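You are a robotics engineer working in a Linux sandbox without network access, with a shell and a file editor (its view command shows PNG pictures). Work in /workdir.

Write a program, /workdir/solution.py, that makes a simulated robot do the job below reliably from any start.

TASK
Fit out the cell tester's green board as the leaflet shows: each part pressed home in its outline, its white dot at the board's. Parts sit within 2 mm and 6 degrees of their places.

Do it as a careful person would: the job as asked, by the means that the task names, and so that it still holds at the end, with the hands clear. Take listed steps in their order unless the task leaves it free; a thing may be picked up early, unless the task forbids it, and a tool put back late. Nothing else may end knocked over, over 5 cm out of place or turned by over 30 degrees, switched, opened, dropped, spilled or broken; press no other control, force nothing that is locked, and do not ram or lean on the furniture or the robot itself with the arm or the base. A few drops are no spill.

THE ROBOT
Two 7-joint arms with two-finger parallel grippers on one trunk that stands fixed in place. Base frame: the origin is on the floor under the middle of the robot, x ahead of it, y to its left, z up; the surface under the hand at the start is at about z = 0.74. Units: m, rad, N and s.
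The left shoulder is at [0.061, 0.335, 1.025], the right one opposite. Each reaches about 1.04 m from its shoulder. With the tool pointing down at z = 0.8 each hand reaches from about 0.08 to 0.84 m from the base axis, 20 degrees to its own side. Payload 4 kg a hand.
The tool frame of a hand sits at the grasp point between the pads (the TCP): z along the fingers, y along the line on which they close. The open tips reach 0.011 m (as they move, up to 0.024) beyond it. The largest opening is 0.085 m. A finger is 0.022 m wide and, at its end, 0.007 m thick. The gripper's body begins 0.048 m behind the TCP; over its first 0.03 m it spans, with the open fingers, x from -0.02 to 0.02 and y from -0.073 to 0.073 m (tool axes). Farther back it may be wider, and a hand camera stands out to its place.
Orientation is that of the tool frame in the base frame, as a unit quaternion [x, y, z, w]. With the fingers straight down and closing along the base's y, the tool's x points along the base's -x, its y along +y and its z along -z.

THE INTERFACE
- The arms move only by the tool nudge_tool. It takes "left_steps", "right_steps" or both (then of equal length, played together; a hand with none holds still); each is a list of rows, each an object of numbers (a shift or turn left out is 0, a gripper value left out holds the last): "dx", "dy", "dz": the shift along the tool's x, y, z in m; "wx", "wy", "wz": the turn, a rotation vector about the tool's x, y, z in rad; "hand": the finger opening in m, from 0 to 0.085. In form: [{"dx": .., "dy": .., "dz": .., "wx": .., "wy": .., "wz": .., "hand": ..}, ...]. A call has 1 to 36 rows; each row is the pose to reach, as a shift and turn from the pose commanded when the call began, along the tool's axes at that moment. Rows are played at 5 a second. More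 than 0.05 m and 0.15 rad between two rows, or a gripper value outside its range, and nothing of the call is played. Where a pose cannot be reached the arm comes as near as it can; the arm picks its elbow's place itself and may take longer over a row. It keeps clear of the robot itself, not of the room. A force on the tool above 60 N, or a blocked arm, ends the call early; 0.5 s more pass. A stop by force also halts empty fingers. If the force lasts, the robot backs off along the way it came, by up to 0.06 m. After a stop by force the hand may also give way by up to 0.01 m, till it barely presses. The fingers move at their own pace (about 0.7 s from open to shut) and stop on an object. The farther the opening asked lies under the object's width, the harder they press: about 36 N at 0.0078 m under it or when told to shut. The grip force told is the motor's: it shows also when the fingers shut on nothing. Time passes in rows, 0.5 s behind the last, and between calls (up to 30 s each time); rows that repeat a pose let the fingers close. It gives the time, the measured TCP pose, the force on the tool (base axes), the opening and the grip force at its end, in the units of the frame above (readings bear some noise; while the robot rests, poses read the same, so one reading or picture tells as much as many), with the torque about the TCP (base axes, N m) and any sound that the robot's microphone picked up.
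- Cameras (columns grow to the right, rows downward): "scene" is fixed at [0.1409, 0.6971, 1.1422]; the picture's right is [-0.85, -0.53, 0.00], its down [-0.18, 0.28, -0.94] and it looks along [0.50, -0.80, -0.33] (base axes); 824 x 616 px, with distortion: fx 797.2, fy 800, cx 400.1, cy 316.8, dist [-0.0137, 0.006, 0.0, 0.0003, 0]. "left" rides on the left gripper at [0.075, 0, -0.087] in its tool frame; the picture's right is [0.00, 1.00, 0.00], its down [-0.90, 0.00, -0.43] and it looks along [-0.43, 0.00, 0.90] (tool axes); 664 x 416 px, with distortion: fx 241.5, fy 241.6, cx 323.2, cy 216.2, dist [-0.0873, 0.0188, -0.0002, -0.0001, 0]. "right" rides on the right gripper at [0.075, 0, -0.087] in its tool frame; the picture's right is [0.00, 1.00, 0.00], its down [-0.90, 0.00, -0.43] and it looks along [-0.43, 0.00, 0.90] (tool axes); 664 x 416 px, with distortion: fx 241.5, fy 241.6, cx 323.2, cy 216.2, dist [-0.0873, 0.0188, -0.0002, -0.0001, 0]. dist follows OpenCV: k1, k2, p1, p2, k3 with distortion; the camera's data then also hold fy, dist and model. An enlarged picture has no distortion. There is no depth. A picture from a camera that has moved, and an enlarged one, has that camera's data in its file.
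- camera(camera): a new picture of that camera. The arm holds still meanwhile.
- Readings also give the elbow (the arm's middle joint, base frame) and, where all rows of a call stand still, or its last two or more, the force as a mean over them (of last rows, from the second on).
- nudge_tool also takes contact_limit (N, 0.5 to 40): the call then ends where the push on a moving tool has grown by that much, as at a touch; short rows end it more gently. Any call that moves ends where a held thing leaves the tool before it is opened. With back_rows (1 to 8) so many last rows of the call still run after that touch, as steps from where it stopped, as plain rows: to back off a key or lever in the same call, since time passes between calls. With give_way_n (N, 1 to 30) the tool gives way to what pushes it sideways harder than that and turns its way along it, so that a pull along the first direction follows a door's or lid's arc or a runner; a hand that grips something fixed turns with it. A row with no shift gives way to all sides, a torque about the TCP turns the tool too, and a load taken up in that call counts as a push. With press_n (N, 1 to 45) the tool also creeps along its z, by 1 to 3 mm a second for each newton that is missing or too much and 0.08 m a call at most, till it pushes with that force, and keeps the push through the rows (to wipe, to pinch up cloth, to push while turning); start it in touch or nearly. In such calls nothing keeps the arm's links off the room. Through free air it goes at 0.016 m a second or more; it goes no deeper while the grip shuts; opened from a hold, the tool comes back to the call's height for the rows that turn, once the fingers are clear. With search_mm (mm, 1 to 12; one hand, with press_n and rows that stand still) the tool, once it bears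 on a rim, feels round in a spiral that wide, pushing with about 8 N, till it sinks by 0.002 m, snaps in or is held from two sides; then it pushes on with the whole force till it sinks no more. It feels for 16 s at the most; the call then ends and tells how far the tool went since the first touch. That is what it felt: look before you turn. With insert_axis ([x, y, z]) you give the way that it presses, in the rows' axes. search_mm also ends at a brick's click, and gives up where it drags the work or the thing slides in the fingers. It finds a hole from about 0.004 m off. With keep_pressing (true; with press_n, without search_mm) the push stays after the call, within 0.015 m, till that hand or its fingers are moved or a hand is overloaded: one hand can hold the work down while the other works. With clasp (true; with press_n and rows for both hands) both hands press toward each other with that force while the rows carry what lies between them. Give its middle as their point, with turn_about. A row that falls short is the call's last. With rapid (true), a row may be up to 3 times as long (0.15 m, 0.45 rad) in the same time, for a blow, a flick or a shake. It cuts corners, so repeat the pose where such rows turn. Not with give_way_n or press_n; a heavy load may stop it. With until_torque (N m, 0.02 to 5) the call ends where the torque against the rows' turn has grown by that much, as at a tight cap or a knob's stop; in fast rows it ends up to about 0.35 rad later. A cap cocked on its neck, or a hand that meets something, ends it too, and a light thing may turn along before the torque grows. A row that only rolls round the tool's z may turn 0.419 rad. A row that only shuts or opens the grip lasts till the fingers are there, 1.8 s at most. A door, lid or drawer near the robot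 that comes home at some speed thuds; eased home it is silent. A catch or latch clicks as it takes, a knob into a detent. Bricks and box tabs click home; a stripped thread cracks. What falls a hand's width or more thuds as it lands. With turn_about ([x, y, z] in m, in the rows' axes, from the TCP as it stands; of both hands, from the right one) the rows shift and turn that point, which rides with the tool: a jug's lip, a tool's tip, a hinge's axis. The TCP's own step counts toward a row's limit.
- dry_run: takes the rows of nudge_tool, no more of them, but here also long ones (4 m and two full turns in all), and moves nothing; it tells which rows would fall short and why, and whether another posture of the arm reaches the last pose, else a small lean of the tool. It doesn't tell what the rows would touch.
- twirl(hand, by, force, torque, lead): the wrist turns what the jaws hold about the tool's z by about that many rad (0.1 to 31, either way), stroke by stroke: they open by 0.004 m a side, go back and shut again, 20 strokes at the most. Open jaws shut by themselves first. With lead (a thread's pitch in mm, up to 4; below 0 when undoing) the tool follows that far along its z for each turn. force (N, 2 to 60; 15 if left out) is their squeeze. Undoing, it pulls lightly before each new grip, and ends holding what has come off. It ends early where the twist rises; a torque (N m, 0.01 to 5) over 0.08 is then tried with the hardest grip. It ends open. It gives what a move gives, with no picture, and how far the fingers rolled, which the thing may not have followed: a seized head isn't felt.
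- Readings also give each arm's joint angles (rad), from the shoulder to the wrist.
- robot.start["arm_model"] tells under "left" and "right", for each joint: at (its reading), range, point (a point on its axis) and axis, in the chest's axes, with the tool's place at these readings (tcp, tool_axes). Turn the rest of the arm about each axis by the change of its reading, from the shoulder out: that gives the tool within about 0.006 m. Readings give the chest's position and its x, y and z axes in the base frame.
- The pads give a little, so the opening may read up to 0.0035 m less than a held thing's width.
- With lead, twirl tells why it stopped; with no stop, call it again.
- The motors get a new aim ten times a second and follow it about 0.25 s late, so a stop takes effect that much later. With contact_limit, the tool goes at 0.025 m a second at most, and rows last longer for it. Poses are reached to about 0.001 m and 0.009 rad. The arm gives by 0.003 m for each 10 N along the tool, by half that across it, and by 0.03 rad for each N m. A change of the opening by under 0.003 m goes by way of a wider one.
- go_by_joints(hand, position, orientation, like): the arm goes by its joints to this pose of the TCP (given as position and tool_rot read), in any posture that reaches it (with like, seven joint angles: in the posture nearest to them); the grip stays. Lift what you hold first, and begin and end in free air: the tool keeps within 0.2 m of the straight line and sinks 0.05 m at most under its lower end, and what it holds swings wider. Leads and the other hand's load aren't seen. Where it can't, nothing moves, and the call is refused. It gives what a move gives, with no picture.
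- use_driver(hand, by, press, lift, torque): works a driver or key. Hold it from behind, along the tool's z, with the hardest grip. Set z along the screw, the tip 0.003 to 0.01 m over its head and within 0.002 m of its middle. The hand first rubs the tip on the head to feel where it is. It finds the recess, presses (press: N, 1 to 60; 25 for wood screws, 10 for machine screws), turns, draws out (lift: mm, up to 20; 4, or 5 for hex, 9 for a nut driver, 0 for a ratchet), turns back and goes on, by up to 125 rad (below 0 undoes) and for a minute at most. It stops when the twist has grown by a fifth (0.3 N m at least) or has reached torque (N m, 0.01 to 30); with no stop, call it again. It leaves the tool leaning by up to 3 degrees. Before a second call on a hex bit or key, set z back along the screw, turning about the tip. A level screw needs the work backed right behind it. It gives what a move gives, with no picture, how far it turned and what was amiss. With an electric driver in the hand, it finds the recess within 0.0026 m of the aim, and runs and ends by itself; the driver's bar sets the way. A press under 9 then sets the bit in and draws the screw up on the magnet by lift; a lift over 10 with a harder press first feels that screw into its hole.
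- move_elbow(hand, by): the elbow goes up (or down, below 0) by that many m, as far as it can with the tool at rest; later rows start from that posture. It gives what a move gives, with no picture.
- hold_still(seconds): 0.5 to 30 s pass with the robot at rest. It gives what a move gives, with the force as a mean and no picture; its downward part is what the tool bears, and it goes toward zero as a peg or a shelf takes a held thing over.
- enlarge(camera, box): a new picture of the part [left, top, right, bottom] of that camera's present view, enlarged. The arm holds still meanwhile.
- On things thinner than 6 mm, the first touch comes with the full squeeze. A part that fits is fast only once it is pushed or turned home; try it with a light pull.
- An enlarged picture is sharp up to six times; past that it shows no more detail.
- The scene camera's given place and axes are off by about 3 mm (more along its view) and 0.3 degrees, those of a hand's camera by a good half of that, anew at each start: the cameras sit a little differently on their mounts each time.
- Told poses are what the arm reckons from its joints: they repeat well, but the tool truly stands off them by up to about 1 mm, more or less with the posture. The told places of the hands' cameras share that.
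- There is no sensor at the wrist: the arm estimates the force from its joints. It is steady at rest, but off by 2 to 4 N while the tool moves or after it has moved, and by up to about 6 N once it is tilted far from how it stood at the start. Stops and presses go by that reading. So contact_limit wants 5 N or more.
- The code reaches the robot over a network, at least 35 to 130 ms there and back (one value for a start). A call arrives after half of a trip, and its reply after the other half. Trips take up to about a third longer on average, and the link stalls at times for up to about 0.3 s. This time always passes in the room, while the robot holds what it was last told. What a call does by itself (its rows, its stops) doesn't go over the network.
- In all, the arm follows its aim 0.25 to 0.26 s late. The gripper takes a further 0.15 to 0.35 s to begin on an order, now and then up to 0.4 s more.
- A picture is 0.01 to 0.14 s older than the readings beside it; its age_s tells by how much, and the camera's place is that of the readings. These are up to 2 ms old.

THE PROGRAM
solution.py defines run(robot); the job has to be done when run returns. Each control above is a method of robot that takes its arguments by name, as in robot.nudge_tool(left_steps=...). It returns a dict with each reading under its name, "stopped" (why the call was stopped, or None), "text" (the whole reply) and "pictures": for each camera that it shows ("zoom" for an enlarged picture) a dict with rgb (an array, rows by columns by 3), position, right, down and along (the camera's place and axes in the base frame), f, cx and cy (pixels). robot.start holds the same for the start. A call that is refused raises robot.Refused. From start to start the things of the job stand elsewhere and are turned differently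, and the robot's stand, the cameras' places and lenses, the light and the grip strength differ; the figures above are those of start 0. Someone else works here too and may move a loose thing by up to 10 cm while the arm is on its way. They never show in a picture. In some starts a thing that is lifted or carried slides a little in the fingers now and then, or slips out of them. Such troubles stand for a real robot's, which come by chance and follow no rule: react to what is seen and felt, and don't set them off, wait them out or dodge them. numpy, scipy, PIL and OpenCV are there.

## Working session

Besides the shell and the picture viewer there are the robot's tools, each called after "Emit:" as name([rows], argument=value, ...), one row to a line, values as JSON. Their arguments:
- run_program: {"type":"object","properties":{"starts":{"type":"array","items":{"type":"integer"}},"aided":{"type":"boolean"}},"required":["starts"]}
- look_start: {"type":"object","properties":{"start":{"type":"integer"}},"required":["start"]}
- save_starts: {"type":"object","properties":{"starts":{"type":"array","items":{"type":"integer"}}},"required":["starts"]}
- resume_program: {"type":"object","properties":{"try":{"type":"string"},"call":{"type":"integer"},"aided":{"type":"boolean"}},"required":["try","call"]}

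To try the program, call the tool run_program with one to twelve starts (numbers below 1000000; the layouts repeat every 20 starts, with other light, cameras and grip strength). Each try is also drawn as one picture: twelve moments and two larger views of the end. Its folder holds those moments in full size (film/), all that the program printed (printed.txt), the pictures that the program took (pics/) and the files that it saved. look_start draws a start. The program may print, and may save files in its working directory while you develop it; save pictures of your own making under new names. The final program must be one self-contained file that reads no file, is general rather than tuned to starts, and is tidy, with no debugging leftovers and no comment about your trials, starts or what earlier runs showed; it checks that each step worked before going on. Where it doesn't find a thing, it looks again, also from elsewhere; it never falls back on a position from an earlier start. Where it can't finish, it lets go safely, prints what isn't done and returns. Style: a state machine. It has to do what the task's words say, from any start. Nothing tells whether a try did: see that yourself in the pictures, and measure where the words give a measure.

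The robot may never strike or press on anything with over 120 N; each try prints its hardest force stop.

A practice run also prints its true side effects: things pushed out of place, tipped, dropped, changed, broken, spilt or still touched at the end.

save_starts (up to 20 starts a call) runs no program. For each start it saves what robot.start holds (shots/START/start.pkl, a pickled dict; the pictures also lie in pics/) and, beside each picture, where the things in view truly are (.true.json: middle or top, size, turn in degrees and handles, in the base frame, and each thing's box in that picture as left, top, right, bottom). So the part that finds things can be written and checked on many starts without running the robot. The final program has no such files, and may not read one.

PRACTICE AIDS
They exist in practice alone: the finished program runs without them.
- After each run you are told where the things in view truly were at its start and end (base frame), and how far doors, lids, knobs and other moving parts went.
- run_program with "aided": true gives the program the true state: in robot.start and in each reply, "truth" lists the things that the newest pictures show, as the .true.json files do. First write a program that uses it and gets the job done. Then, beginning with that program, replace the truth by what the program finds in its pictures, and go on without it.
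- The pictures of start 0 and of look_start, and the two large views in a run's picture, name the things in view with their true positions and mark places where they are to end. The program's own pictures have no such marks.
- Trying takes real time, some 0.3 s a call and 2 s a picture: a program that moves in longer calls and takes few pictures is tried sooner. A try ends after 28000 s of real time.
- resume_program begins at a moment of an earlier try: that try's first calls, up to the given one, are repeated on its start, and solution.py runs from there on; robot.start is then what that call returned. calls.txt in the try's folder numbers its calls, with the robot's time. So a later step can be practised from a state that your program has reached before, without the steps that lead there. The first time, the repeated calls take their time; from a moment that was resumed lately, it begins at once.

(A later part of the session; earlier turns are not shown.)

```bash
cd /workdir; cat src/47_spot.py src/50_arm.py
```

```text
# ---------------------------------------------------------------- spotting things from above

WORKSPACE = (0.2, 1.15), (-0.8, 0.8)
MOSAIC_CELL = 2 * MM


def disc_mean(image, radius):
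    span = np.arange(-math.ceil(radius), math.ceil(radius) + 1)
    disc = (np.hypot(*np.meshgrid(span, span)) <= radius).astype(np.float32)
    return cv2.filter2D(image, -1, disc / disc.sum())


class Chart:
    """A picture redrawn as seen from straight above, in mm on a level."""

    HALF = 330

    def __init__(self, view, z):
        self.view, self.z = view, z
        self.corner = view.eye[:2] - self.HALF * MM
        span = np.arange(2 * self.HALF)
        self.points = self.place(np.stack(np.meshgrid(span, span), 2))
        self.pixels = view.project(self.points)[0]
        hidden = view.cover.grown(3 * MM).hide(self.points[::6, ::6].reshape(-1, 3), view.eye)
        hidden = cv2.resize(hidden.reshape(self.HALF // 3, -1).astype(np.uint8), self.points.shape[:2]) > 0
        self.seen = view.inside(self.pixels, 1) & ~hidden

    def place(self, cells):
        flat = self.corner + np.asarray(cells) * MM
        return np.concatenate([flat, np.full_like(flat[..., :1], self.z)], -1)

    def paint(self, colour):
        return sample(self.view.likeness(colour), self.pixels) * self.seen

    def picture(self):
        return cv2.GaussianBlur(sample(self.view.rgb, self.pixels) * np.float32(self.view.gain), (0, 0), 0.8)

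    def darkness(self):
        """How much darker than its surroundings each colourless place is."""
        value = self.picture.max(2)
        around = cv2.morphologyEx(cv2.erode(value, np.ones((3, 3))), cv2.MORPH_CLOSE, np.ones((51, 51))) + 1
        chroma = (value - self.picture.min(2)) / (value + 25)
        return ramp(-value / around, -0.66, 0.14) * ramp(-chroma, -0.25, 0.08) * self.seen

    def rings(self, radius):
        """For each place, how much of a circle round it is an edge."""
        du, dv = (cv2.Sobel(np.log(self.picture + 15), -1, *order, scale=0.16) for order in ((1, 0), (0, 1)))
        total = np.zeros(self.seen.shape, np.float32)
        for angle in np.arange(12) * math.pi / 12:
            c, s = math.cos(angle), math.sin(angle)
            strength = np.maximum(np.linalg.norm(c * du + s * dv, axis=2) - np.linalg.norm(c * dv - s * du, axis=2), 0)
            clarity = cv2.dilate(strength ** 2 / (strength ** 2 + 0.04 ** 2), np.ones((3, 3))) * self.seen
            for sign in (-1, 1):
                total += np.roll(clarity, (round(sign * radius * s), round(sign * radius * c)), (0, 1)) / 24
        return total

    def spots(self, kind, least=0.25):
        """Places where a part of this kind may lie, each with its promise."""
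        found = self.darkness if kind.colour == "black" else self.paint(kind.colour)
        radius = kind.radius / MM
        core, near, far = (disc_mean(found, factor * radius) for factor in (0.7, 1.25, 1.7))
        promise = core - 1.3 * (1.7 ** 2 * far - 1.25 ** 2 * near) / (1.7 ** 2 - 1.25 ** 2)
        promise = cv2.GaussianBlur(promise, (0, 0), 0.2 * radius)
        if kind.name == "knob":
            colourless = disc_mean(found * (1 - self.darkness), 8)
            promise = np.maximum(promise * colourless, cv2.GaussianBlur(self.rings(10), (0, 0), 0.7) * colourless - 0.2)
        whole = disc_mean(self.seen.astype(np.float32), radius) > 0.7
        peaks = (promise == cv2.dilate(promise, np.ones((2 * int(radius) + 1,) * 2))) & (promise > least) & whole
        return [(promise[v, u], self.place((u, v))) for v, u in zip(*np.nonzero(peaks))]


def mosaic(views, colour, z):
    """How much each place on a level of the workspace looks like a colour, and whether it was seen."""
    x, y = (np.arange(low, high, MOSAIC_CELL) for low, high in WORKSPACE)
    points = np.stack([*np.meshgrid(x, y), np.full((len(y), len(x)), z)], 2)
    total, count = np.zeros((2, len(y), len(x)), np.float32)
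    for view in views:
        pixels = view.project(points)[0]
        seen = view.inside(pixels)
        total += sample(view.likeness(colour), pixels) * seen
        count += seen
    return total / np.maximum(count, 1), count > 0


def placements(image, z, patches, yaws, count=1, apart=0.15):
    """The poses on a level at which a pattern of weighted rectangles (x, y, width, depth in mm) fits a mosaic best."""
    signs = np.array([(-1, -1), (1, -1), (1, 1), (-1, 1)]) / 2
    outlines = [(rectangle[:2] + signs * rectangle[2:]) * MM / MOSAIC_CELL for rectangle, _ in patches]
    half = math.ceil(np.linalg.norm(outlines, axis=2).max())
    best, best_yaw = np.full(image.shape, -np.inf), np.zeros(image.shape)
    for yaw in yaws:
        pattern = np.zeros((2 * half + 1,) * 2, np.float32)
        for outline, (_, weight) in zip(outlines, patches):
            cv2.fillConvexPoly(pattern, np.round(outline @ turn(yaw * EZ)[:2, :2].T + half).astype(np.int32), weight)
        score = cv2.filter2D(image, -1, pattern / pattern[pattern > 0].sum(), borderType=cv2.BORDER_CONSTANT)
        best_yaw[score > best] = yaw
        best = np.maximum(best, score)
    found = []
    for _ in range(count):
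        v, u = np.unravel_index(best.argmax(), best.shape)
        place = WORKSPACE[0][0] + u * MOSAIC_CELL, WORKSPACE[1][0] + v * MOSAIC_CELL, z
        found.append((best[v, u], frame(turn(best_yaw[v, u] * EZ), place)))
        cv2.circle(best, (int(u), int(v)), round(apart / MOSAIC_CELL), -1e9, -1)
    return found


def edge_share(shape, pose, views, others=None):
    """The share of a model's visible edges that the pictures show."""
    _, lengths, marks = (np.concatenate(column) for column in zip(*(agreement(shape, pose, view, others) for view in views)))
    return lengths @ marks / max(lengths.sum(), 10)


def rough_board(views, z):
    green, _ = mosaic(views, "board", z)
    score, pose = placements(green, z, [((0, 0, 250, 180), -1), ((0, 0, 220, 150), 1)], np.arange(-180, 0, 5) * DEG)[0]
    return pose if score > 0.3 else None


def find_trays(views, level):
    """The trays that the pictures show, each as its model and pose."""
    pink, _ = mosaic(views, "pink", level + TRAY_HEIGHT + 5 * MM)
    holders = [((x, y, 26, 12), 1) for x, y in TRAY_SPOTS]
    trays = []
    for score, pose in placements(pink, level + TRAY_HEIGHT, holders, np.arange(0, 360, 4) * DEG, 2):
        hold = stiffness((0.01, 0.01, 1e-6), (1e-5, 1e-5, 0.1))
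        near = sorted(views, key=lambda view: np.linalg.norm(view.project(pose[:3, 3])[0] - np.array(view.rgb.shape[1::-1]) / 2))[:3]
        starts = [shifted(pose, step) for step in 3 * MM * np.array([EX, -EX, EY, -EY])]
        fits = [(tray, fit(tray, start, near, (6, 4, 2.5, 1.5, 1), hold)) for tray in TRAYS for start in starts]
        share, k = max((edge_share(tray, fitted, near), k) for k, (tray, fitted) in enumerate(fits))
        if share > 0.25:
            trays.append(fits[k])
    return trays


def find_leaflet(views, board, level):
    """The room that the leaflet's stand takes up: a slanted slab on the paper's lower edge behind the board."""
    grey, seen = mosaic(views, "grey", level + 3 * MM)
    behind = np.arange(*WORKSPACE[0], MOSAIC_CELL) > board[0, 3] + 0.09
    margin = [((-8, 0, 12, 420), -1), ((6, 0, 12, 420), 1)]
    score, foot = placements(((grey - 0.5) * seen * behind).astype(np.float32), level, margin, np.arange(-40, 41, 2) * DEG)[0]
    if score < 0.25:
        foot = frame(None, (board[0, 3] + 0.15, board[1, 3], level))
    return Boxes.between(((-3, -225, -30), (120, 225, 305))).at(foot @ frame(turn(EY * 23 * DEG)))


# ---------------------------------------------------------------- the arms

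DOWN = np.diag([-1.0, 1.0, -1.0])
WIDE = 0.085
PAD_HALF_WIDTH = 11 * MM


def tip_reach(opening):
    """How far the finger tips stand beyond the TCP at this opening."""
    return math.sqrt(0.0575 ** 2 - (opening / 2 - 0.0057) ** 2) - 0.033


@functools.lru_cache(maxsize=512)
def hand_boxes(opening, spare=0.0):
    """The boxes that fill a hand as it opens by so much more, in its tool frame; the first four are the fingers."""
    inner, outer, tip = opening / 2 / MM, (opening + spare) / 2 / MM, tip_reach(opening) / MM
    parts = [((-11, inner, tip - 37.5), (11, outer + 6.9, tip)),
             ((-7, inner + 6.9, tip - 45), (7, outer + 13.8, tip - 6.5)),
             ((-14, inner, tip - 62), (14, outer + 24, tip - 38)),
             ((-20, inner - 2, -60), (20, min(outer + 45, 75), tip - 47))]
    sides = [np.array(part) * (1, side, 1) for part in parts for side in (-1, 1)]
    return Boxes.between(*sides, ((-20, -75, -100), (20, 75, -48)), ((-40, -45, -140), (40, 45, -62)),
                         ((-62, -22, -125), (-30, 22, -70)), ((-48, -48, -200), (90, 48, -135)),
                         ((-48, -48, -360), (48, 48, -200)), ((55, -24, -120), (102, 24, -78)))


def pad_shape(opening):
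    """The edges of the two pads that a hand's own camera sees."""
    w, tip = opening / 2 / MM, tip_reach(opening) / MM
    shape = Shape()
    for side in (-1, 1):
        inward = -side * EY
        for x, y, a, b in ((11, w, EX, inward), (11, w + 1.55, EX, EX), (11, w + 6.6, EX, -inward), (-11, w, -EX, inward)):
            shape.add_edge(shape.along((x, side * y, tip - 36), (x, side * y, tip - 6)), EZ, a, b)
        shape.add_edge(shape.along((6, side * (w + 0.5), tip - 5), (6, side * (w + 6.2), tip - 5)), EY, EX, EZ, 5)
        shape.add_edge(shape.along((11, side * (w + 2), tip - 37.5), (11, side * (w + 6.2), tip - 37.5)), EY, EX, -EZ)
        shape.add_edge(shape.along((-6, side * w, tip), (5, side * w, tip)), EX, EZ, inward)
    return shape


def tool_axes(yaw, lean=(0, 0, 0)):
    return turn(lean) @ turn(yaw * EZ) @ DOWN


def leans(angle):
    return [turn(bearing * DEG * EZ) @ EX * angle * DEG for bearing in range(0, 360, 45)]


SLIGHT_LEANS = [np.zeros(3), *leans(20)]


def lean_and_yaw(axes):
    lean = swing(-EZ, axes[:, 2])
    upright = turn(-lean) @ axes @ DOWN
    return lean, math.atan2(upright[1, 0], upright[0, 0])


def wrapped(angle):
    return (angle + math.pi) % (2 * math.pi) - math.pi


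def straight(start, end, step=0.048, angle=0.14):
    """Poses along the straight way between two poses, without the first."""
    shift, spin = end[:3, 3] - start[:3, 3], turn_vector(end[:3, :3] @ start[:3, :3].T)
    count = max(1, math.ceil(max(np.linalg.norm(shift) / step, np.linalg.norm(spin) / angle)))
    return [frame(turn(spin * k / count) @ start[:3, :3], start[:3, 3] + shift * k / count) for k in range(1, count + 1)]


def back(pose, distance):
    """A pose drawn back along the tool's axis."""
    return pose @ frame(None, -distance * EZ)


class Trouble(Exception):
    """A step did not work out."""


class Arm:
    """One arm with its hand and camera. Poses are those of the TCP as the arm tells them.

    load is the part in the hand, if any. Its pose in the tool frame was reckoned as taken when the
    fingers closed, and has last been seen as held.
    """

    def __init__(self, link, name):
        self.link, self.name = link, name
        self.side = 1 if name == "left" else -1
        self.aim = self.pose
        self.lens = link.robot.start["pictures"][name]
        self.camera = inverse(self.pose) @ View(self.lens).pose
        self.calibrated = self.resting = False
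        self.gain = 1.0
        self.load = self.held = self.taken = None
        model = link.robot.start["arm_model"][name]
        joints = np.array(model["point"])
        chest = frame(np.transpose(link.readings["chest axes"]), link.readings["chest position"])
        self.shoulder = apply(chest, [*joints[0, :2], joints[1, 2]])
        self.upper, self.lower = (np.linalg.norm(joints[k + 2] - joints[k]) for k in (1, 3))
        self.wrist = np.linalg.norm(model["tcp"] - joints[5])

    def reading(self, key):
        return self.link.readings[f"{self.name}_{key}"]

    @property
    def pose(self):
        return frame(Rotation.from_quat(self.reading("tool_rot")).as_matrix(), self.reading("position"))

    @property
    def width(self):
        return self.reading("gripper_width")

    @property
    def force(self):
        return np.array(self.reading("wrist_force"))

    @property
    def shape(self):
        return hand_boxes(round(max(self.width, 0.0), 4))

    @property
    def body(self):
        """The boxes of the hand and of what it holds."""
        return self.shape + self.load.kind.boxes.at(self.held) if self.load else self.shape

    @property
    def eye(self):
        return apply(self.pose, self.camera[:3, 3])

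    def posture(self, poses):
        """With the elbow up: the arm's stretch, the wrist's bend and roll, and the last joint's angle."""
        def dot(a, b):
            return (a * b).sum(-1, keepdims=True)

        x, y, z, place = np.moveaxis(np.asarray(poses)[..., :3, :], -1, 0)
        line = place - self.wrist * z - self.shoulder
        stretch = np.sqrt(dot(line, line))
        line = line / stretch
        up = unit(EZ - line[..., 2:] * line)
        cosine = np.clip((self.lower ** 2 + stretch ** 2 - self.upper ** 2) / (2 * self.lower * stretch), -1, 1)
        sine = np.sqrt(1 - cosine ** 2)
        forearm, below = cosine * line - sine * up, -sine * line - cosine * up
        angles = (np.arccos(np.clip(dot(forearm, z), -1, 1)), np.arctan2(dot(np.cross(below, z), forearm), dot(below, z)),
                  self.side * np.arctan2(-dot(forearm, y), dot(forearm, x)))
        return [value[..., 0] for value in (stretch, *angles)]

    def strain(self, poses):
        """How awkward poses are: 0 for an easy one, infinite for one out of reach."""
        stretch, bend, roll, last = self.posture(poses)
        spare = self.upper + self.lower - stretch
        excesses = (0.04 - spare) / 0.03, (bend - 1.75) / 0.2, (0.55 - bend) / 0.25, abs(roll) - 1.4, (abs(last) - 2.5) / 0.4
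        possible = (spare > 0.008) & (stretch > 0.27) & (bend > 0.2) & (bend < 1.97) & (abs(roll) < 2.3)
        return np.where(possible, (np.maximum(excesses, 0) ** 2).sum(0), np.inf)

    def within_reach(self, pose, spare=0.02):
        """A pose, pulled level toward the shoulder as far as the arm's length demands."""
        line = back(pose, self.wrist)[:3, 3] - self.shoulder
        radius = math.sqrt(max((self.upper + self.lower - spare) ** 2 - line[2] ** 2, 0.01))
        return shifted(pose, -max(math.hypot(*line[:2]) - radius, 0) * unit(line * (1, 1, 0)))

    def rows(self, poses, opening=None):
        rows, before = [], np.zeros(3)
        for step in inverse(self.aim) @ np.array(poses):
            spin = turn_vector(step[:3, :3])
            before = min((spin + 2 * math.pi * k * unit(spin) for k in (0, -1, 1)), key=lambda way: np.linalg.norm(way - before))
            row = dict(zip(("dx", "dy", "dz", "wx", "wy", "wz"), map(float, (*step[:3, 3], *before))))
            rows.append(row if opening is None else dict(row, hand=float(np.clip(opening, 0, WIDE))))
        return rows

    def would_reach(self, poses):
        """Asks the robot whether the arm can follow these poses."""
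        stride = math.ceil(len(poses) / 34)
        try:
            reply = self.link.robot.dry_run(**{f"{self.name}_steps": self.rows(poses[::-1][::stride][::-1])})
        except self.link.robot.Refused:
            return False
        return "would fall short" not in reply["text"]

    def play(self, poses, opening=None, **options):
        """Follows poses that lie one row apart. Tells whether the last one was reached unhindered."""
        while poses:
            count = len(list(itertools.takewhile(lambda pose: gap(self.aim, pose)[1] < 2.9, poses[:36])))
            batch, poses = poses[:count], poses[count:]
            reply = self.link.call("nudge_tool", **{f"{self.name}_steps": self.rows(batch, opening)}, **options)
            self.resting, self.aim = False, batch[-1]
            if reply["stopped"] or "out of reach" in reply["text"] or "press_n" in options:
                self.rest()
                self.aim = self.pose
                off, askew = gap(self.aim, batch[-1])
                if reply["stopped"] or off > 0.006 or askew > 0.05:
                    return False
        return True

    def rest(self):
        """Waits till the arm stands still."""
        for _ in range(0 if self.resting else 8):
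            before = self.pose
            self.link.call("hold_still", seconds=0.5)
            if gap(before, self.pose)[0] < 0.3 * MM:
                break
        self.resting = True

    def go(self, pose, opening=None, step=0.048, **options):
        return self.play(straight(self.aim, pose, step), opening, **options)

    def settle(self, pose, tolerance=0.4 * MM, **options):
        """Goes to a pose nearby, and takes up what the joints lag behind. Tells whether nothing hindered it."""
        for _ in range(4):
            self.rest()
            self.aim = self.pose
            off, askew = gap(self.aim, pose)
            if off < tolerance and askew < 15 * tolerance:
                break
            if not self.go(pose, step=0.01, **options):
                return False
        return True

    def lift(self, height, step=0.02, **options):
        return self.go(shifted(self.aim, height * EZ), step=step, **options)

    def grip(self, opening):
        self.play([self.aim] * 2, opening)

    def pixel(self, points):
        """Where points appear in this hand's plain picture."""
        local = apply(inverse(self.pose @ self.camera), points)
        flat = local[..., :2] / np.maximum(local[..., 2:], 1e-3)
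        r2 = np.minimum((flat ** 2).sum(-1, keepdims=True), 4)
        k1, k2 = self.lens.get("dist", (0, 0))[:2]
        return flat * (1 + k1 * r2 + k2 * r2 ** 2) * self.lens["f"] + (self.lens["cx"], self.lens["cy"])

    def look(self, point, radius):
        """An enlarged picture that shows about this much round a point."""
        self.rest()
        size = np.array(self.lens["rgb"].shape[1::-1])
        distance = np.linalg.norm(point - self.eye)
        half = np.clip(self.lens["f"] * radius / distance / size[1], 1 / 12, 1 / 2) * size
        centre = np.clip(self.pixel(point), half, size - half)
        box = [int(round(value)) for value in (*(centre - half), *(centre + half))]
        picture = self.link.call("enlarge", camera=self.name, box=box)["pictures"]["zoom"]
        other = self.link.other(self)
        cover = self.shape[:6].at(self.pose) + other.shape.at(other.pose)
        return View(picture, self.pose @ self.camera, cover.grown(0.2 * MM), self.gain)

    def calibrate(self):
        """Finds out how the camera really sits, from where it sees the hand's own pads."""
        view = self.look(apply(self.pose, (0.011, 0, 0.003)), 0.03)
        view.cover = Boxes()
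        pads, hold = pad_shape(self.width), stiffness(0.003, 0.004, self.pose[:3, :3])
        starts = [self.pose @ frame(None, np.array(step) * MM) for step in itertools.product((-2, 2), (-2.5, 0, 2.5), (-3, 0, 3))]
        fits = [fit(pads, start, [view], (2, 1.4, 1, 0.6, 0.4), hold, self.pose) for start in starts]
        seen = max(fits, key=lambda pose: edge_share(pads, pose, [view]))
        self.calibrated = edge_share(pads, seen, [view]) > 0.7
        if self.calibrated:
            self.camera = inverse(seen) @ view.pose


class Link:
    """The robot, with its newest readings."""

    def __init__(self, robot):
        self.robot = robot
        self.readings = dict(robot.start)
        self.snaps = 0
        self.arms = [Arm(self, "left"), Arm(self, "right")]

    def call(self, control, **arguments):
        reply = getattr(self.robot, control)(**arguments)
        self.readings.update(reply)
        self.snaps += "snap" in reply["text"].partition("heard")[2]
        return reply

    def other(self, arm):
        return self.arms[arm is self.arms[0]]


def plain_view(picture):
    """A camera's plain picture, freed of its distortion."""
    f, cx, cy = picture["f"], picture["cx"], picture["cy"]
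    lens, ideal = (np.array([[f, 0, cx], [0, fy, cy], [0, 0, 1.0]]) for fy in (picture.get("fy", f), f))
    return View(dict(picture, rgb=cv2.undistort(picture["rgb"], lens, np.array(picture.get("dist", [0.0] * 5)), None, ideal)))
```

```bash
cd /workdir; cat src/60_world.py src/70_plan.py
```

```text
# ---------------------------------------------------------------- the bench as the robot knows it

class Part:
    """A part that has been found. It is sure once its turn about its own axis has been seen."""

    def __init__(self, kind, pose, sure=False):
        self.kind, self.pose, self.sure = kind, pose, sure
        self.seated = self.handled = False
        self.troubles = 0

    @property
    def middle(self):
        return apply(self.pose, self.kind.middle)


class Slot:
    """A place on the board."""

    def __init__(self, name, x, y):
        self.kind = KINDS[name]
        self.local = frame(None, np.array([x, y, SOCKET_HEIGHT]) * MM)
        self.lead_in = (SHAFT_TOP - SOCKET_HEIGHT if name == "knob" else 6) * MM
        self.part = None
        self.snapped = False
        self.steps = self.troubles = self.passes = self.rests = self.shoves = self.misses = self.pushes = 0
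        self.tried = []
        self.done = False


class World:
    def __init__(self, board):
        self.board = board
        self.trays = []
        self.leaflet = Boxes()
        self.parts = []
        self.slots = [Slot(*entry) for entry in LEAFLET]

    @property
    def level(self):
        return self.board[2, 3] - BOARD_HEIGHT

    def move_board(self, pose):
        for part in self.parts:
            if part.seated:
                part.pose = pose @ inverse(self.board) @ part.pose
        self.board = pose

    def furniture(self):
        boxes = Boxes(frame(None, (0.9, 0, self.level - 0.05)), (0.65, 1.2, 0.05)) + self.leaflet + BOARD.solid.at(self.board)
        return sum((tray.solid.at(pose) for tray, pose in self.trays), boxes)

    def part_boxes(self, without=None):
        return sum((part.kind.boxes.at(part.pose) for part in self.parts if part is not without), Boxes())

    def obstacles(self, without=None):
        return self.furniture() + self.part_boxes(without)

    def free_spot(self, without=None):
        """A place on the table in front of the board with room round it."""
        x, y = self.board[:2, 3]
        spots = np.array([(x - ahead, y + aside, self.level + 0.02) for ahead in (0.14, 0.17) for aside in np.arange(-0.2, 0.21, 0.02)])
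        room = self.obstacles(without)[1:].distances(spots).min(1)
        return spots[np.argmin(abs(spots[:, 1]) + 20 * np.maximum(0.05 - room, 0))]

    def loose(self, kind):
        return [part for part in self.parts if part.kind is kind and not part.seated]

    def missing(self, kind):
        return sum(slot.kind is kind and not slot.part for slot in self.slots) - len(self.loose(kind))

    def seats(self, slot):
        """The poses in which a part sits right in a slot."""
        count = slot.kind.symmetry or 12
        return [self.board @ slot.local @ frame(turn(EZ * 2 * math.pi * k / count)) for k in range(count)]

    def holders(self, kind):
        """The poses of a part that stands in one of the trays' holders for its kind."""
        return [pose @ frame(None, np.array([x, y, SOCKET_HEIGHT + 1]) * MM) for tray, pose in self.trays
                for name, (x, y) in zip(TRAY_KINDS[TRAYS.index(tray)], TRAY_SPOTS) if name == kind.name]

    def over_board(self, points):
        return (abs(apply(inverse(self.board), points)[..., :2]) < np.array([110, 75]) * MM).all(-1)

    def floor(self, points):
        """The height of the table, tray or board under each of some points."""
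        heights = self.level + BOARD_HEIGHT * self.over_board(points)
        for _, tray in self.trays:
            heights = heights + TRAY_HEIGHT * (abs(apply(inverse(tray), points)[..., :2]) < np.array([110, 95]) * MM).all(-1)
        return heights

    def sockets(self):
        """What stands up from the board and the trays."""
        return sum((tray.solid[1:].at(pose) for tray, pose in self.trays), BOARD.solid[:-2].at(self.board))

    def rested(self, kind, pose, eye):
        """A sighted pose, moved along the line of sight till the part rests on the table, a tray or the board.

        A part that is seen well above them, as on a socket, stays as it is.
        """
        if any(gap(kind.twin(pose, holder), holder)[0] < 0.005 for holder in self.holders(kind) if kind.name == "card"):
            return pose
        ray = apply(pose, kind.middle) - eye
        steps = np.linspace(-0.06, 0.06, 241)
        tried = apply(pose, kind.corners) + steps[:, None, None] * ray
        heights = (tried[..., 2] - self.floor(tried)).min(1)
        best = np.argmin(abs(heights) + 0.1 * abs(steps * ray[2]))
        lowered = shifted(pose, steps[best] * ray)
        room, before = kind.boxes.room([lowered, pose], self.sockets() + BOARD.solid[-1:].at(self.board))
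        return pose if abs(heights[best]) > MM or room < min(before, 0) - 1.5 * MM else lowered


# ---------------------------------------------------------------- planning grasps

STANDOFF = 0.05
TIGHT, ROOMY = 0.005, 0.011
MOST_LEAN = 62 * DEG
CAMERA_PLACE = (0.075, 0, -0.087)
MOST_COST = 25.0


class Grasps:
    """Ways to pinch a part: the tool's poses in the part's frame, the widths, and what each costs
    for merely holding the part and for pressing it home."""

    def __init__(self, poses, widths, holding, pressing):
        self.poses = np.reshape(poses, (-1, 4, 4))
        self.widths, self.holding, self.pressing = (np.atleast_1d(column) for column in (widths, holding, pressing))

    def __len__(self):
        return len(self.widths)

    def __getitem__(self, chosen):
        return Grasps(self.poses[chosen], self.widths[chosen], self.holding[chosen], self.pressing[chosen])

    def twisted(self, angle):
        return Grasps(frame(turn(angle * EZ)) @ self.poses, self.widths, self.holding, self.pressing)

    def room(self, pose, obstacles, spare=TIGHT, boxes=slice(None)):
        """How far the hand stays from obstacles, for each grasp of a part that has this pose."""
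        room = np.zeros(len(self))
        for width in set(self.widths):
            chosen = self.widths == width
            room[chosen] = hand_boxes(width, spare)[boxes].room(pose @ self.poses[chosen], obstacles)
        return room


def grip_costs(face, width, axes, place):
    """The costs of holding and of pressing with pads that touch some of a face's points."""
    x, _, z = ((face - place) @ axes).T
    tip = tip_reach(width)
    depth = np.minimum(PAD_HALF_WIDTH - abs(x), tip - z) / MM
    touched = face[(depth > 0) & (z > tip - 0.036)] / MM
    if depth.max() < 2.4 or not len(touched):
        return math.inf, math.inf
    span = np.linalg.norm(np.ptp(touched, axis=0))
    holding = (max(5.5 - depth.max(), 0) / 1.4) ** 2 + (max(11 - span, 0) / 6) ** 2
    aside = np.linalg.norm(touched.mean(0)[:2])
    slant = math.acos(np.clip(-axes[2, 2], -1, 1))
    parallax = math.acos(unit(place + axes @ CAMERA_PLACE)[2])
    poorly_seen = 3.5 * (width < 0.008) + min((max(30 * DEG - parallax, 0) / (12 * DEG)) ** 2, 1.5)
    return holding, 1.5 * holding + poorly_seen + (aside / 4) ** 2 + (slant / 0.55) ** 2 + 10 * abs(place[:2] @ axes[:2, 0])


def grip_faces(kind):
    """For each way of pinching a kind: the closing direction, the width, and the points that the pads may touch."""
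    for axis, width, half, foot, top in kind.grips:
        angles = np.arange(12) * math.pi / 6 if axis is None else (axis * math.pi / 2, axis * math.pi / 2 + math.pi)
        for angle in angles:
            closing = turn(angle * EZ) @ EX
            u, v = np.meshgrid(np.linspace(-half, half, math.ceil(half) + 2), np.linspace(foot, top, math.ceil(top - foot) + 1))
            yield closing, width * MM, (u.reshape(-1, 1) * np.cross(EZ, closing) + v.reshape(-1, 1) * EZ) * MM


@functools.lru_cache(None)
def all_grasps(kind):
    found = []
    for closing, width, face in grip_faces(kind):
        tip = tip_reach(width)
        for angle in np.arange(-150, 151, 15) * DEG:
            along = turn(angle * closing) @ -EZ
            axes = np.stack([np.cross(closing, along), closing, along], 1)
            x, _, z = (face @ axes).T
            shifts = np.ptp(x) / 2 + PAD_HALF_WIDTH - np.array([4, 5.5, 9]) * MM
            depths = z.min() + np.array([2.5, 3.2, 4, 4.8, 5.6, 7, 8.5, 10, 12, 14, 17, 20]) * MM
            for shift, depth in itertools.product((0, *shifts, *-shifts), depths[depths < z.max() + 6.5 * MM]):
                place = axes @ ((x.min() + x.max()) / 2 + shift, 0, depth - tip)
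                costs = grip_costs(face, width, axes, place)
                if costs[0] < 6 and ((kind.corners - place) @ along).min() > tip - 0.04:
                    found.append((frame(axes, place), width, *costs))
    return Grasps(*map(np.array, zip(*found)))


def present_grasp(kind, held):
    """The grasp that a hand really has on a part that sits in it like this."""
    tool = inverse(held)
    _, width, face = max(grip_faces(kind), key=lambda way: way[0] @ tool[:3, 1])
    costs = grip_costs(face, width, tool[:3, :3], tool[:3, 3])
    return Grasps(tool, width, *np.minimum(costs, (6.0, 14.0)))


def room_cost(lack):
    """What it costs to have so much less room than is wanted."""
    lack = np.maximum(lack / MM, 0)
    return np.where(lack > 3, np.inf, (lack / 1.3) ** 2 + 3 * np.maximum(lack - 1.7, 0))


def arm_costs(arm, tools):
    """What it costs an arm to come to each of some poses along the tool's axis."""
    return arm.strain(tools) + 0.3 * arm.strain(back(tools, STANDOFF))


def hand_costs(grasps, pose, obstacles, costs):
    """Adds to each grasp's cost that of the hand's lean and of its room, on a part that has this pose."""
    lean = np.arccos(np.clip(-(pose @ grasps.poses)[:, 2, 2], -1, 1))
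    costs = costs + np.where(lean > MOST_LEAN, np.inf, (lean / 0.8) ** 2)
    obstacles = obstacles.near(pose[:3, 3], 0.3)
    for boxes, wanted in ((slice(0, 4), 2.5 * MM), (slice(4, None), 6 * MM)):
        left = costs < MOST_COST
        costs[left] += room_cost(wanted - grasps[left].room(pose, obstacles, boxes=boxes))
    return np.where(costs < MOST_COST, costs, np.inf)


def reach_costs(arm, grasps, pose, obstacles, costs):
    return hand_costs(grasps, pose, obstacles, costs + arm_costs(arm, pose @ grasps.poses))


Plan = collections.namedtuple("Plan", "cost arm grasp way")
Seating = collections.namedtuple("Seating", "seat")
Handover = collections.namedtuple("Handover", "pose grasp")
Resting = collections.namedtuple("Resting", "pose")
Shove = collections.namedtuple("Shove", "start stroke")
NO_PLAN = Plan(math.inf, None, None, None)


def cheapest(*plans):
    return min(plans, key=lambda plan: plan.cost)


class Planner:
    """Finds how a part gets into its slot: directly, from hand to hand, or by way of the table.

    The grasps of a round part are twisted so that some close along the given direction of its frame.
    """

    def __init__(self, world, link, part, slot, closing):
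        self.world, self.link, self.part, self.slot = world, link, part, slot
        self.obstacles = world.obstacles(part)
        self.twist = math.atan2(closing[1], closing[0]) if part.kind.round else 0.0
        self.grasps = all_grasps(part.kind).twisted(self.twist)
        self.passing_cost = 2.0 + 3 * max(slot.passes - 1, 0)
        self.resting_cost = 4.0 + 3 * max(slot.rests - 1, 0)

    def seating(self, arm, grasps, short=0.0):
        """For each grasp, the cost of pressing the part to so far short of home, and the best pose to seat it in."""
        seats = np.array(self.world.seats(self.slot))
        costs = np.array([reach_costs(arm, grasps, shifted(seat, short * EZ), self.obstacles, grasps.pressing) for seat in seats])
        return costs.min(0), seats[costs.argmin(0)]

    def seatings(self):
        """For each arm, what seating costs with each of the part's grasps, and the poses for it."""
        grasps, seats = self.grasps, np.array(self.world.seats(self.slot))
        lowest = np.where(grasps.pressing < 8, grasps.pressing, np.inf)
        hands = np.array([hand_costs(grasps, seat, self.obstacles, lowest) for seat in seats[:self.part.kind.symmetry or 1]])
        found = {}
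        for arm in self.link.arms:
            costs = np.array([hand + arm_costs(arm, seat @ grasps.poses) for hand, seat in zip(hands, seats)])
            found[arm] = costs.min(0), seats[costs.argmin(0)]
        return found

    def meeting(self, giver, given, taken):
        """The cheapest pose in front of the board for a part to pass between two grasps, and its cost."""
        left, right = (given, taken) if giver.side > 0 else (taken, given)
        apart, together = right.poses[0, :3, 2] - left.poses[0, :3, 2], right.poses[0, :3, 2] + left.poses[0, :3, 2]
        local = axes_along(EY, -EZ) @ axes_along(apart, together + 0.01 * left.poses[0, :3, 0]).T
        angles = list(itertools.product((-20, 0, 20), (0, -25, -50, -75), (-25, 0, 25)))
        x, middle = self.world.board[0, 3], self.part.kind.middle
        places = np.array(list(itertools.product((x - 0.15, x - 0.19), (-0.08, 0, 0.08), self.world.level + np.array([0.07, 0.11]))))
        poses = np.array([frame(rotation, place - rotation @ middle) for place in places
                          for rotation in Rotation.from_euler("xyz", angles, degrees=True).as_matrix() @ local])
        cost = 8 * np.repeat(places[:, 2] - self.world.level, len(angles))
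        for arm, grasp in ((giver, given), (self.link.other(giver), taken)):
            tools = poses @ grasp.poses[0]
            cost += arm_costs(arm, tools) + (np.arccos(np.clip(-tools[:, 2, 2], -1, 1)) / 1.3) ** 2
        for k in np.argsort(cost)[:12]:
            if np.isfinite(cost[k]) and min(grasp.room(poses[k], self.obstacles)[0] for grasp in (given, taken)) >= 0.01:
                return cost[k], poses[k]
        return math.inf, None

    def passings(self, given, taken, costs, bound):
        """Adds to the costs of some grasps that of taking the part from a hand that holds it."""
        hand = hand_boxes(given.widths[0], TIGHT).at(given.poses[0])
        costs = np.where(taken.poses[:, :3, 2] @ given.poses[0, :3, 2] < 0.55, costs, np.inf)
        for boxes, wanted in ((slice(0, 2), 3 * MM), (slice(2, None), 5 * MM)):
            left = costs < bound
            costs[left] += room_cost(wanted - taken[left].room(np.eye(4), hand, ROOMY, boxes))
        return np.where(costs < bound, costs, np.inf)

    def hidden(self, given, taken):
        """The share of the part that the giving hand hides from the taking hand's camera."""
        eye = apply(back(taken.poses[0], 0.03), CAMERA_PLACE)
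        points = self.part.kind.shape.surface(eye)[0][::3]
        return hand_boxes(given.widths[0]).at(given.poses[0]).hide(points, eye).mean()

    def handover(self, giver, grasps, costs, bound):
        """The cheapest plan under a bound in which one of these grasps passes the part to the other hand."""
        seating = self.seatings[self.link.other(giver)][0]
        chosen = np.argsort(seating)[:300]
        taken, seating = self.grasps[chosen], seating[chosen] + self.passing_cost
        pairs, best = [], NO_PLAN
        for k in np.argsort(costs)[:250]:
            if costs[k] + seating[0] < bound:
                passing = self.passings(grasps[[k]], taken, seating + costs[k], bound)
                pairs += [(passing[j], k, j) for j in np.argsort(passing)[:8] if np.isfinite(passing[j])]
                bound = min(bound, passing.min() + 5)
        for cost, k, j in sorted(pairs)[:80]:
            if cost < best.cost:
                cost += (self.hidden(grasps[[k]], taken[[j]]) / 0.55) ** 3
                extra, pose = self.meeting(giver, grasps[[k]], taken[[j]])
                best = cheapest(best, Plan(cost + extra, giver, grasps[[k]], Handover(pose, taken[[j]])))
        return best

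    def stopovers(self):
        """Poses for the part on a free spot of the table, each with the cost of going on from there."""
        kind, spot, grasps = self.part.kind, self.world.free_spot(self.part), self.grasps
        poses, reach = [], {arm: [] for arm in self.link.arms}
        for up in kind.rests:
            rotation = turn(swing(turn(self.twist * EZ) @ up, EZ))
            first = frame(rotation, spot - rotation @ kind.middle)
            first = shifted(first, (self.world.level - kind.boxes.lowest(first)) * EZ)
            hand = hand_costs(grasps, first, self.obstacles[:1], np.zeros(len(grasps)))
            left = np.isfinite(hand)
            for yaw in np.arange(0, 360, 30) * DEG:
                poses.append(turned(first, yaw * EZ, spot))
                for arm in self.link.arms:
                    reach[arm].append(hand.copy())
                    reach[arm][-1][left] += arm_costs(arm, poses[-1] @ grasps.poses[left])
        values = np.full(len(poses), np.inf)
        for _ in range(2):
            onward = {arm: np.minimum(self.seatings[arm][0], (reach[arm] + values[:, None]).min(0) + grasps.holding + self.resting_cost)
                      for arm in self.link.arms}
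            values = np.min([(reach[arm] + onward[arm]).min(1) for arm in self.link.arms], 0)
        return poses, np.minimum(values, 20 + 0.01 * np.arange(len(poses)))

    def resting(self, arm, grasps, costs, bound):
        """The cheapest plan under a bound in which one of these grasps sets the part down to be taken anew."""
        chosen = np.argsort(costs)[:200]
        grasps, costs, best = grasps[chosen], costs[chosen] + self.resting_cost, NO_PLAN
        poses, values = self.stopovers
        for k in np.argsort(values):
            if costs[0] + values[k] < min(bound, best.cost):
                total = reach_costs(arm, grasps, poses[k], self.obstacles, np.zeros(len(grasps))) + costs + values[k]
                best = cheapest(best, Plan(total.min(), arm, grasps[[total.argmin()]], Resting(poses[k])))
        return best

    def detours(self, best, options):
        """A plan, or a cheaper one by way of the other hand or the table; options are arms, grasps and costs so far."""
        for detour, least in ((self.handover, self.passing_cost), (self.resting, self.resting_cost)):
            for arm, grasps, costs in options:
                if (costs + grasps.holding).min() + least < best.cost:
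                    best = cheapest(best, detour(arm, grasps, costs + grasps.holding, best.cost))
        return best

    def shove(self):
        """The cheapest plan in which shut fingers slide the part away from what it leans on."""
        part, hand, best = self.part, hand_boxes(0.0), NO_PLAN
        corners = apply(part.pose, part.kind.corners)
        things = self.obstacles[1:].near(part.middle, 0.2)
        things = things[things.corners()[..., 2].max(1) > corners[:, 2].min() + 1.5 * MM]
        for bearing in np.arange(0, 360, 20) * DEG:
            way = turn(bearing * EZ) @ EY
            room = part.kind.boxes.room([shifted(part.pose, slide * MM * way) for slide in (0, 4, 8, 12, 16)], things)
            if room.min() < room[0] - 0.5 * MM or room[-1] < 2 * MM:
                continue
            behind = (part.middle - corners) @ way
            top = corners[behind > behind.max() - 5 * MM, 2].max()
            tip = (part.middle - (behind.max() + 0.017) * way) * (1, 1, 0)
            for yaw, lean, height in itertools.product((bearing, bearing + math.pi), SLIGHT_LEANS, top - np.array([2.5, 4, 6, 9]) * MM):
                start = back(frame(tool_axes(yaw, lean), tip + height * EZ), tip_reach(0.0))
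                cost = 15 + 3 * self.slot.shoves + 2 * np.linalg.norm(lean) - 200 * room[-1] - 300 * (top - height)
                cost, k = min((cost + arm_costs(arm, start), k) for k, arm in enumerate(self.link.arms))
                if cost < best.cost:
                    cost += room_cost(2.5 * MM - hand.room([shifted(start, slide * way) for slide in (0, 0.012, 0.024)], self.obstacles).min())
                    best = cheapest(best, Plan(cost, self.link.arms[k], None, Shove(start, 0.024 * way)))
        return best

    def from_table(self):
        """The cheapest plan for a part that lies loose."""
        pose, options, best = self.part.pose, [], NO_PLAN
        tools = pose @ self.grasps.poses
        hand = hand_costs(self.grasps, pose, self.obstacles, np.zeros(len(tools)))
        for arm in self.link.arms:
            turning = angles_between(tools[:, :3, :3], arm.aim[:3, :3])
            nearby = (turning < 0.3) & (np.linalg.norm(arm.aim[:3, 3] - self.part.middle) < 0.12)
            costs = hand + arm_costs(arm, tools) + 0.05 * turning - 0.7 * nearby
            for failed in (tool for by, tool in self.slot.tried if by is arm):
                costs += 2 * (angles_between(tools[:, :3, :3], failed[:3, :3]) < 0.4)
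            seating, seats = self.seatings[arm]
            k = np.argmin(costs + seating)
            best = cheapest(best, Plan(costs[k] + seating[k], arm, self.grasps[[k]], Seating(seats[k])))
            left = costs < MOST_COST
            if left.any():
                options.append((arm, self.grasps[left], costs[left]))
        best = self.detours(best, options)
        leaning = abs(pose[2, :3]).max() < math.cos(0.15) and not self.part.kind.round
        return cheapest(best, self.shove()) if best.cost > (13 if leaning else 22) else best

    def from_hand(self, arm):
        """The cheapest plan for a part that an arm holds. Where its fingers lack room, it may go in half way."""
        grasp, best = present_grasp(self.part.kind, arm.held), NO_PLAN
        for short in (0, 1.5 * MM, 3 * MM):
            costs, seats = self.seating(arm, grasp, short)
            best = cheapest(best, Plan(costs[0] + 1.3 * short / MM, arm, grasp, Seating(seats[0])))
        return self.detours(best, [(arm, grasp, np.zeros(1))])
```

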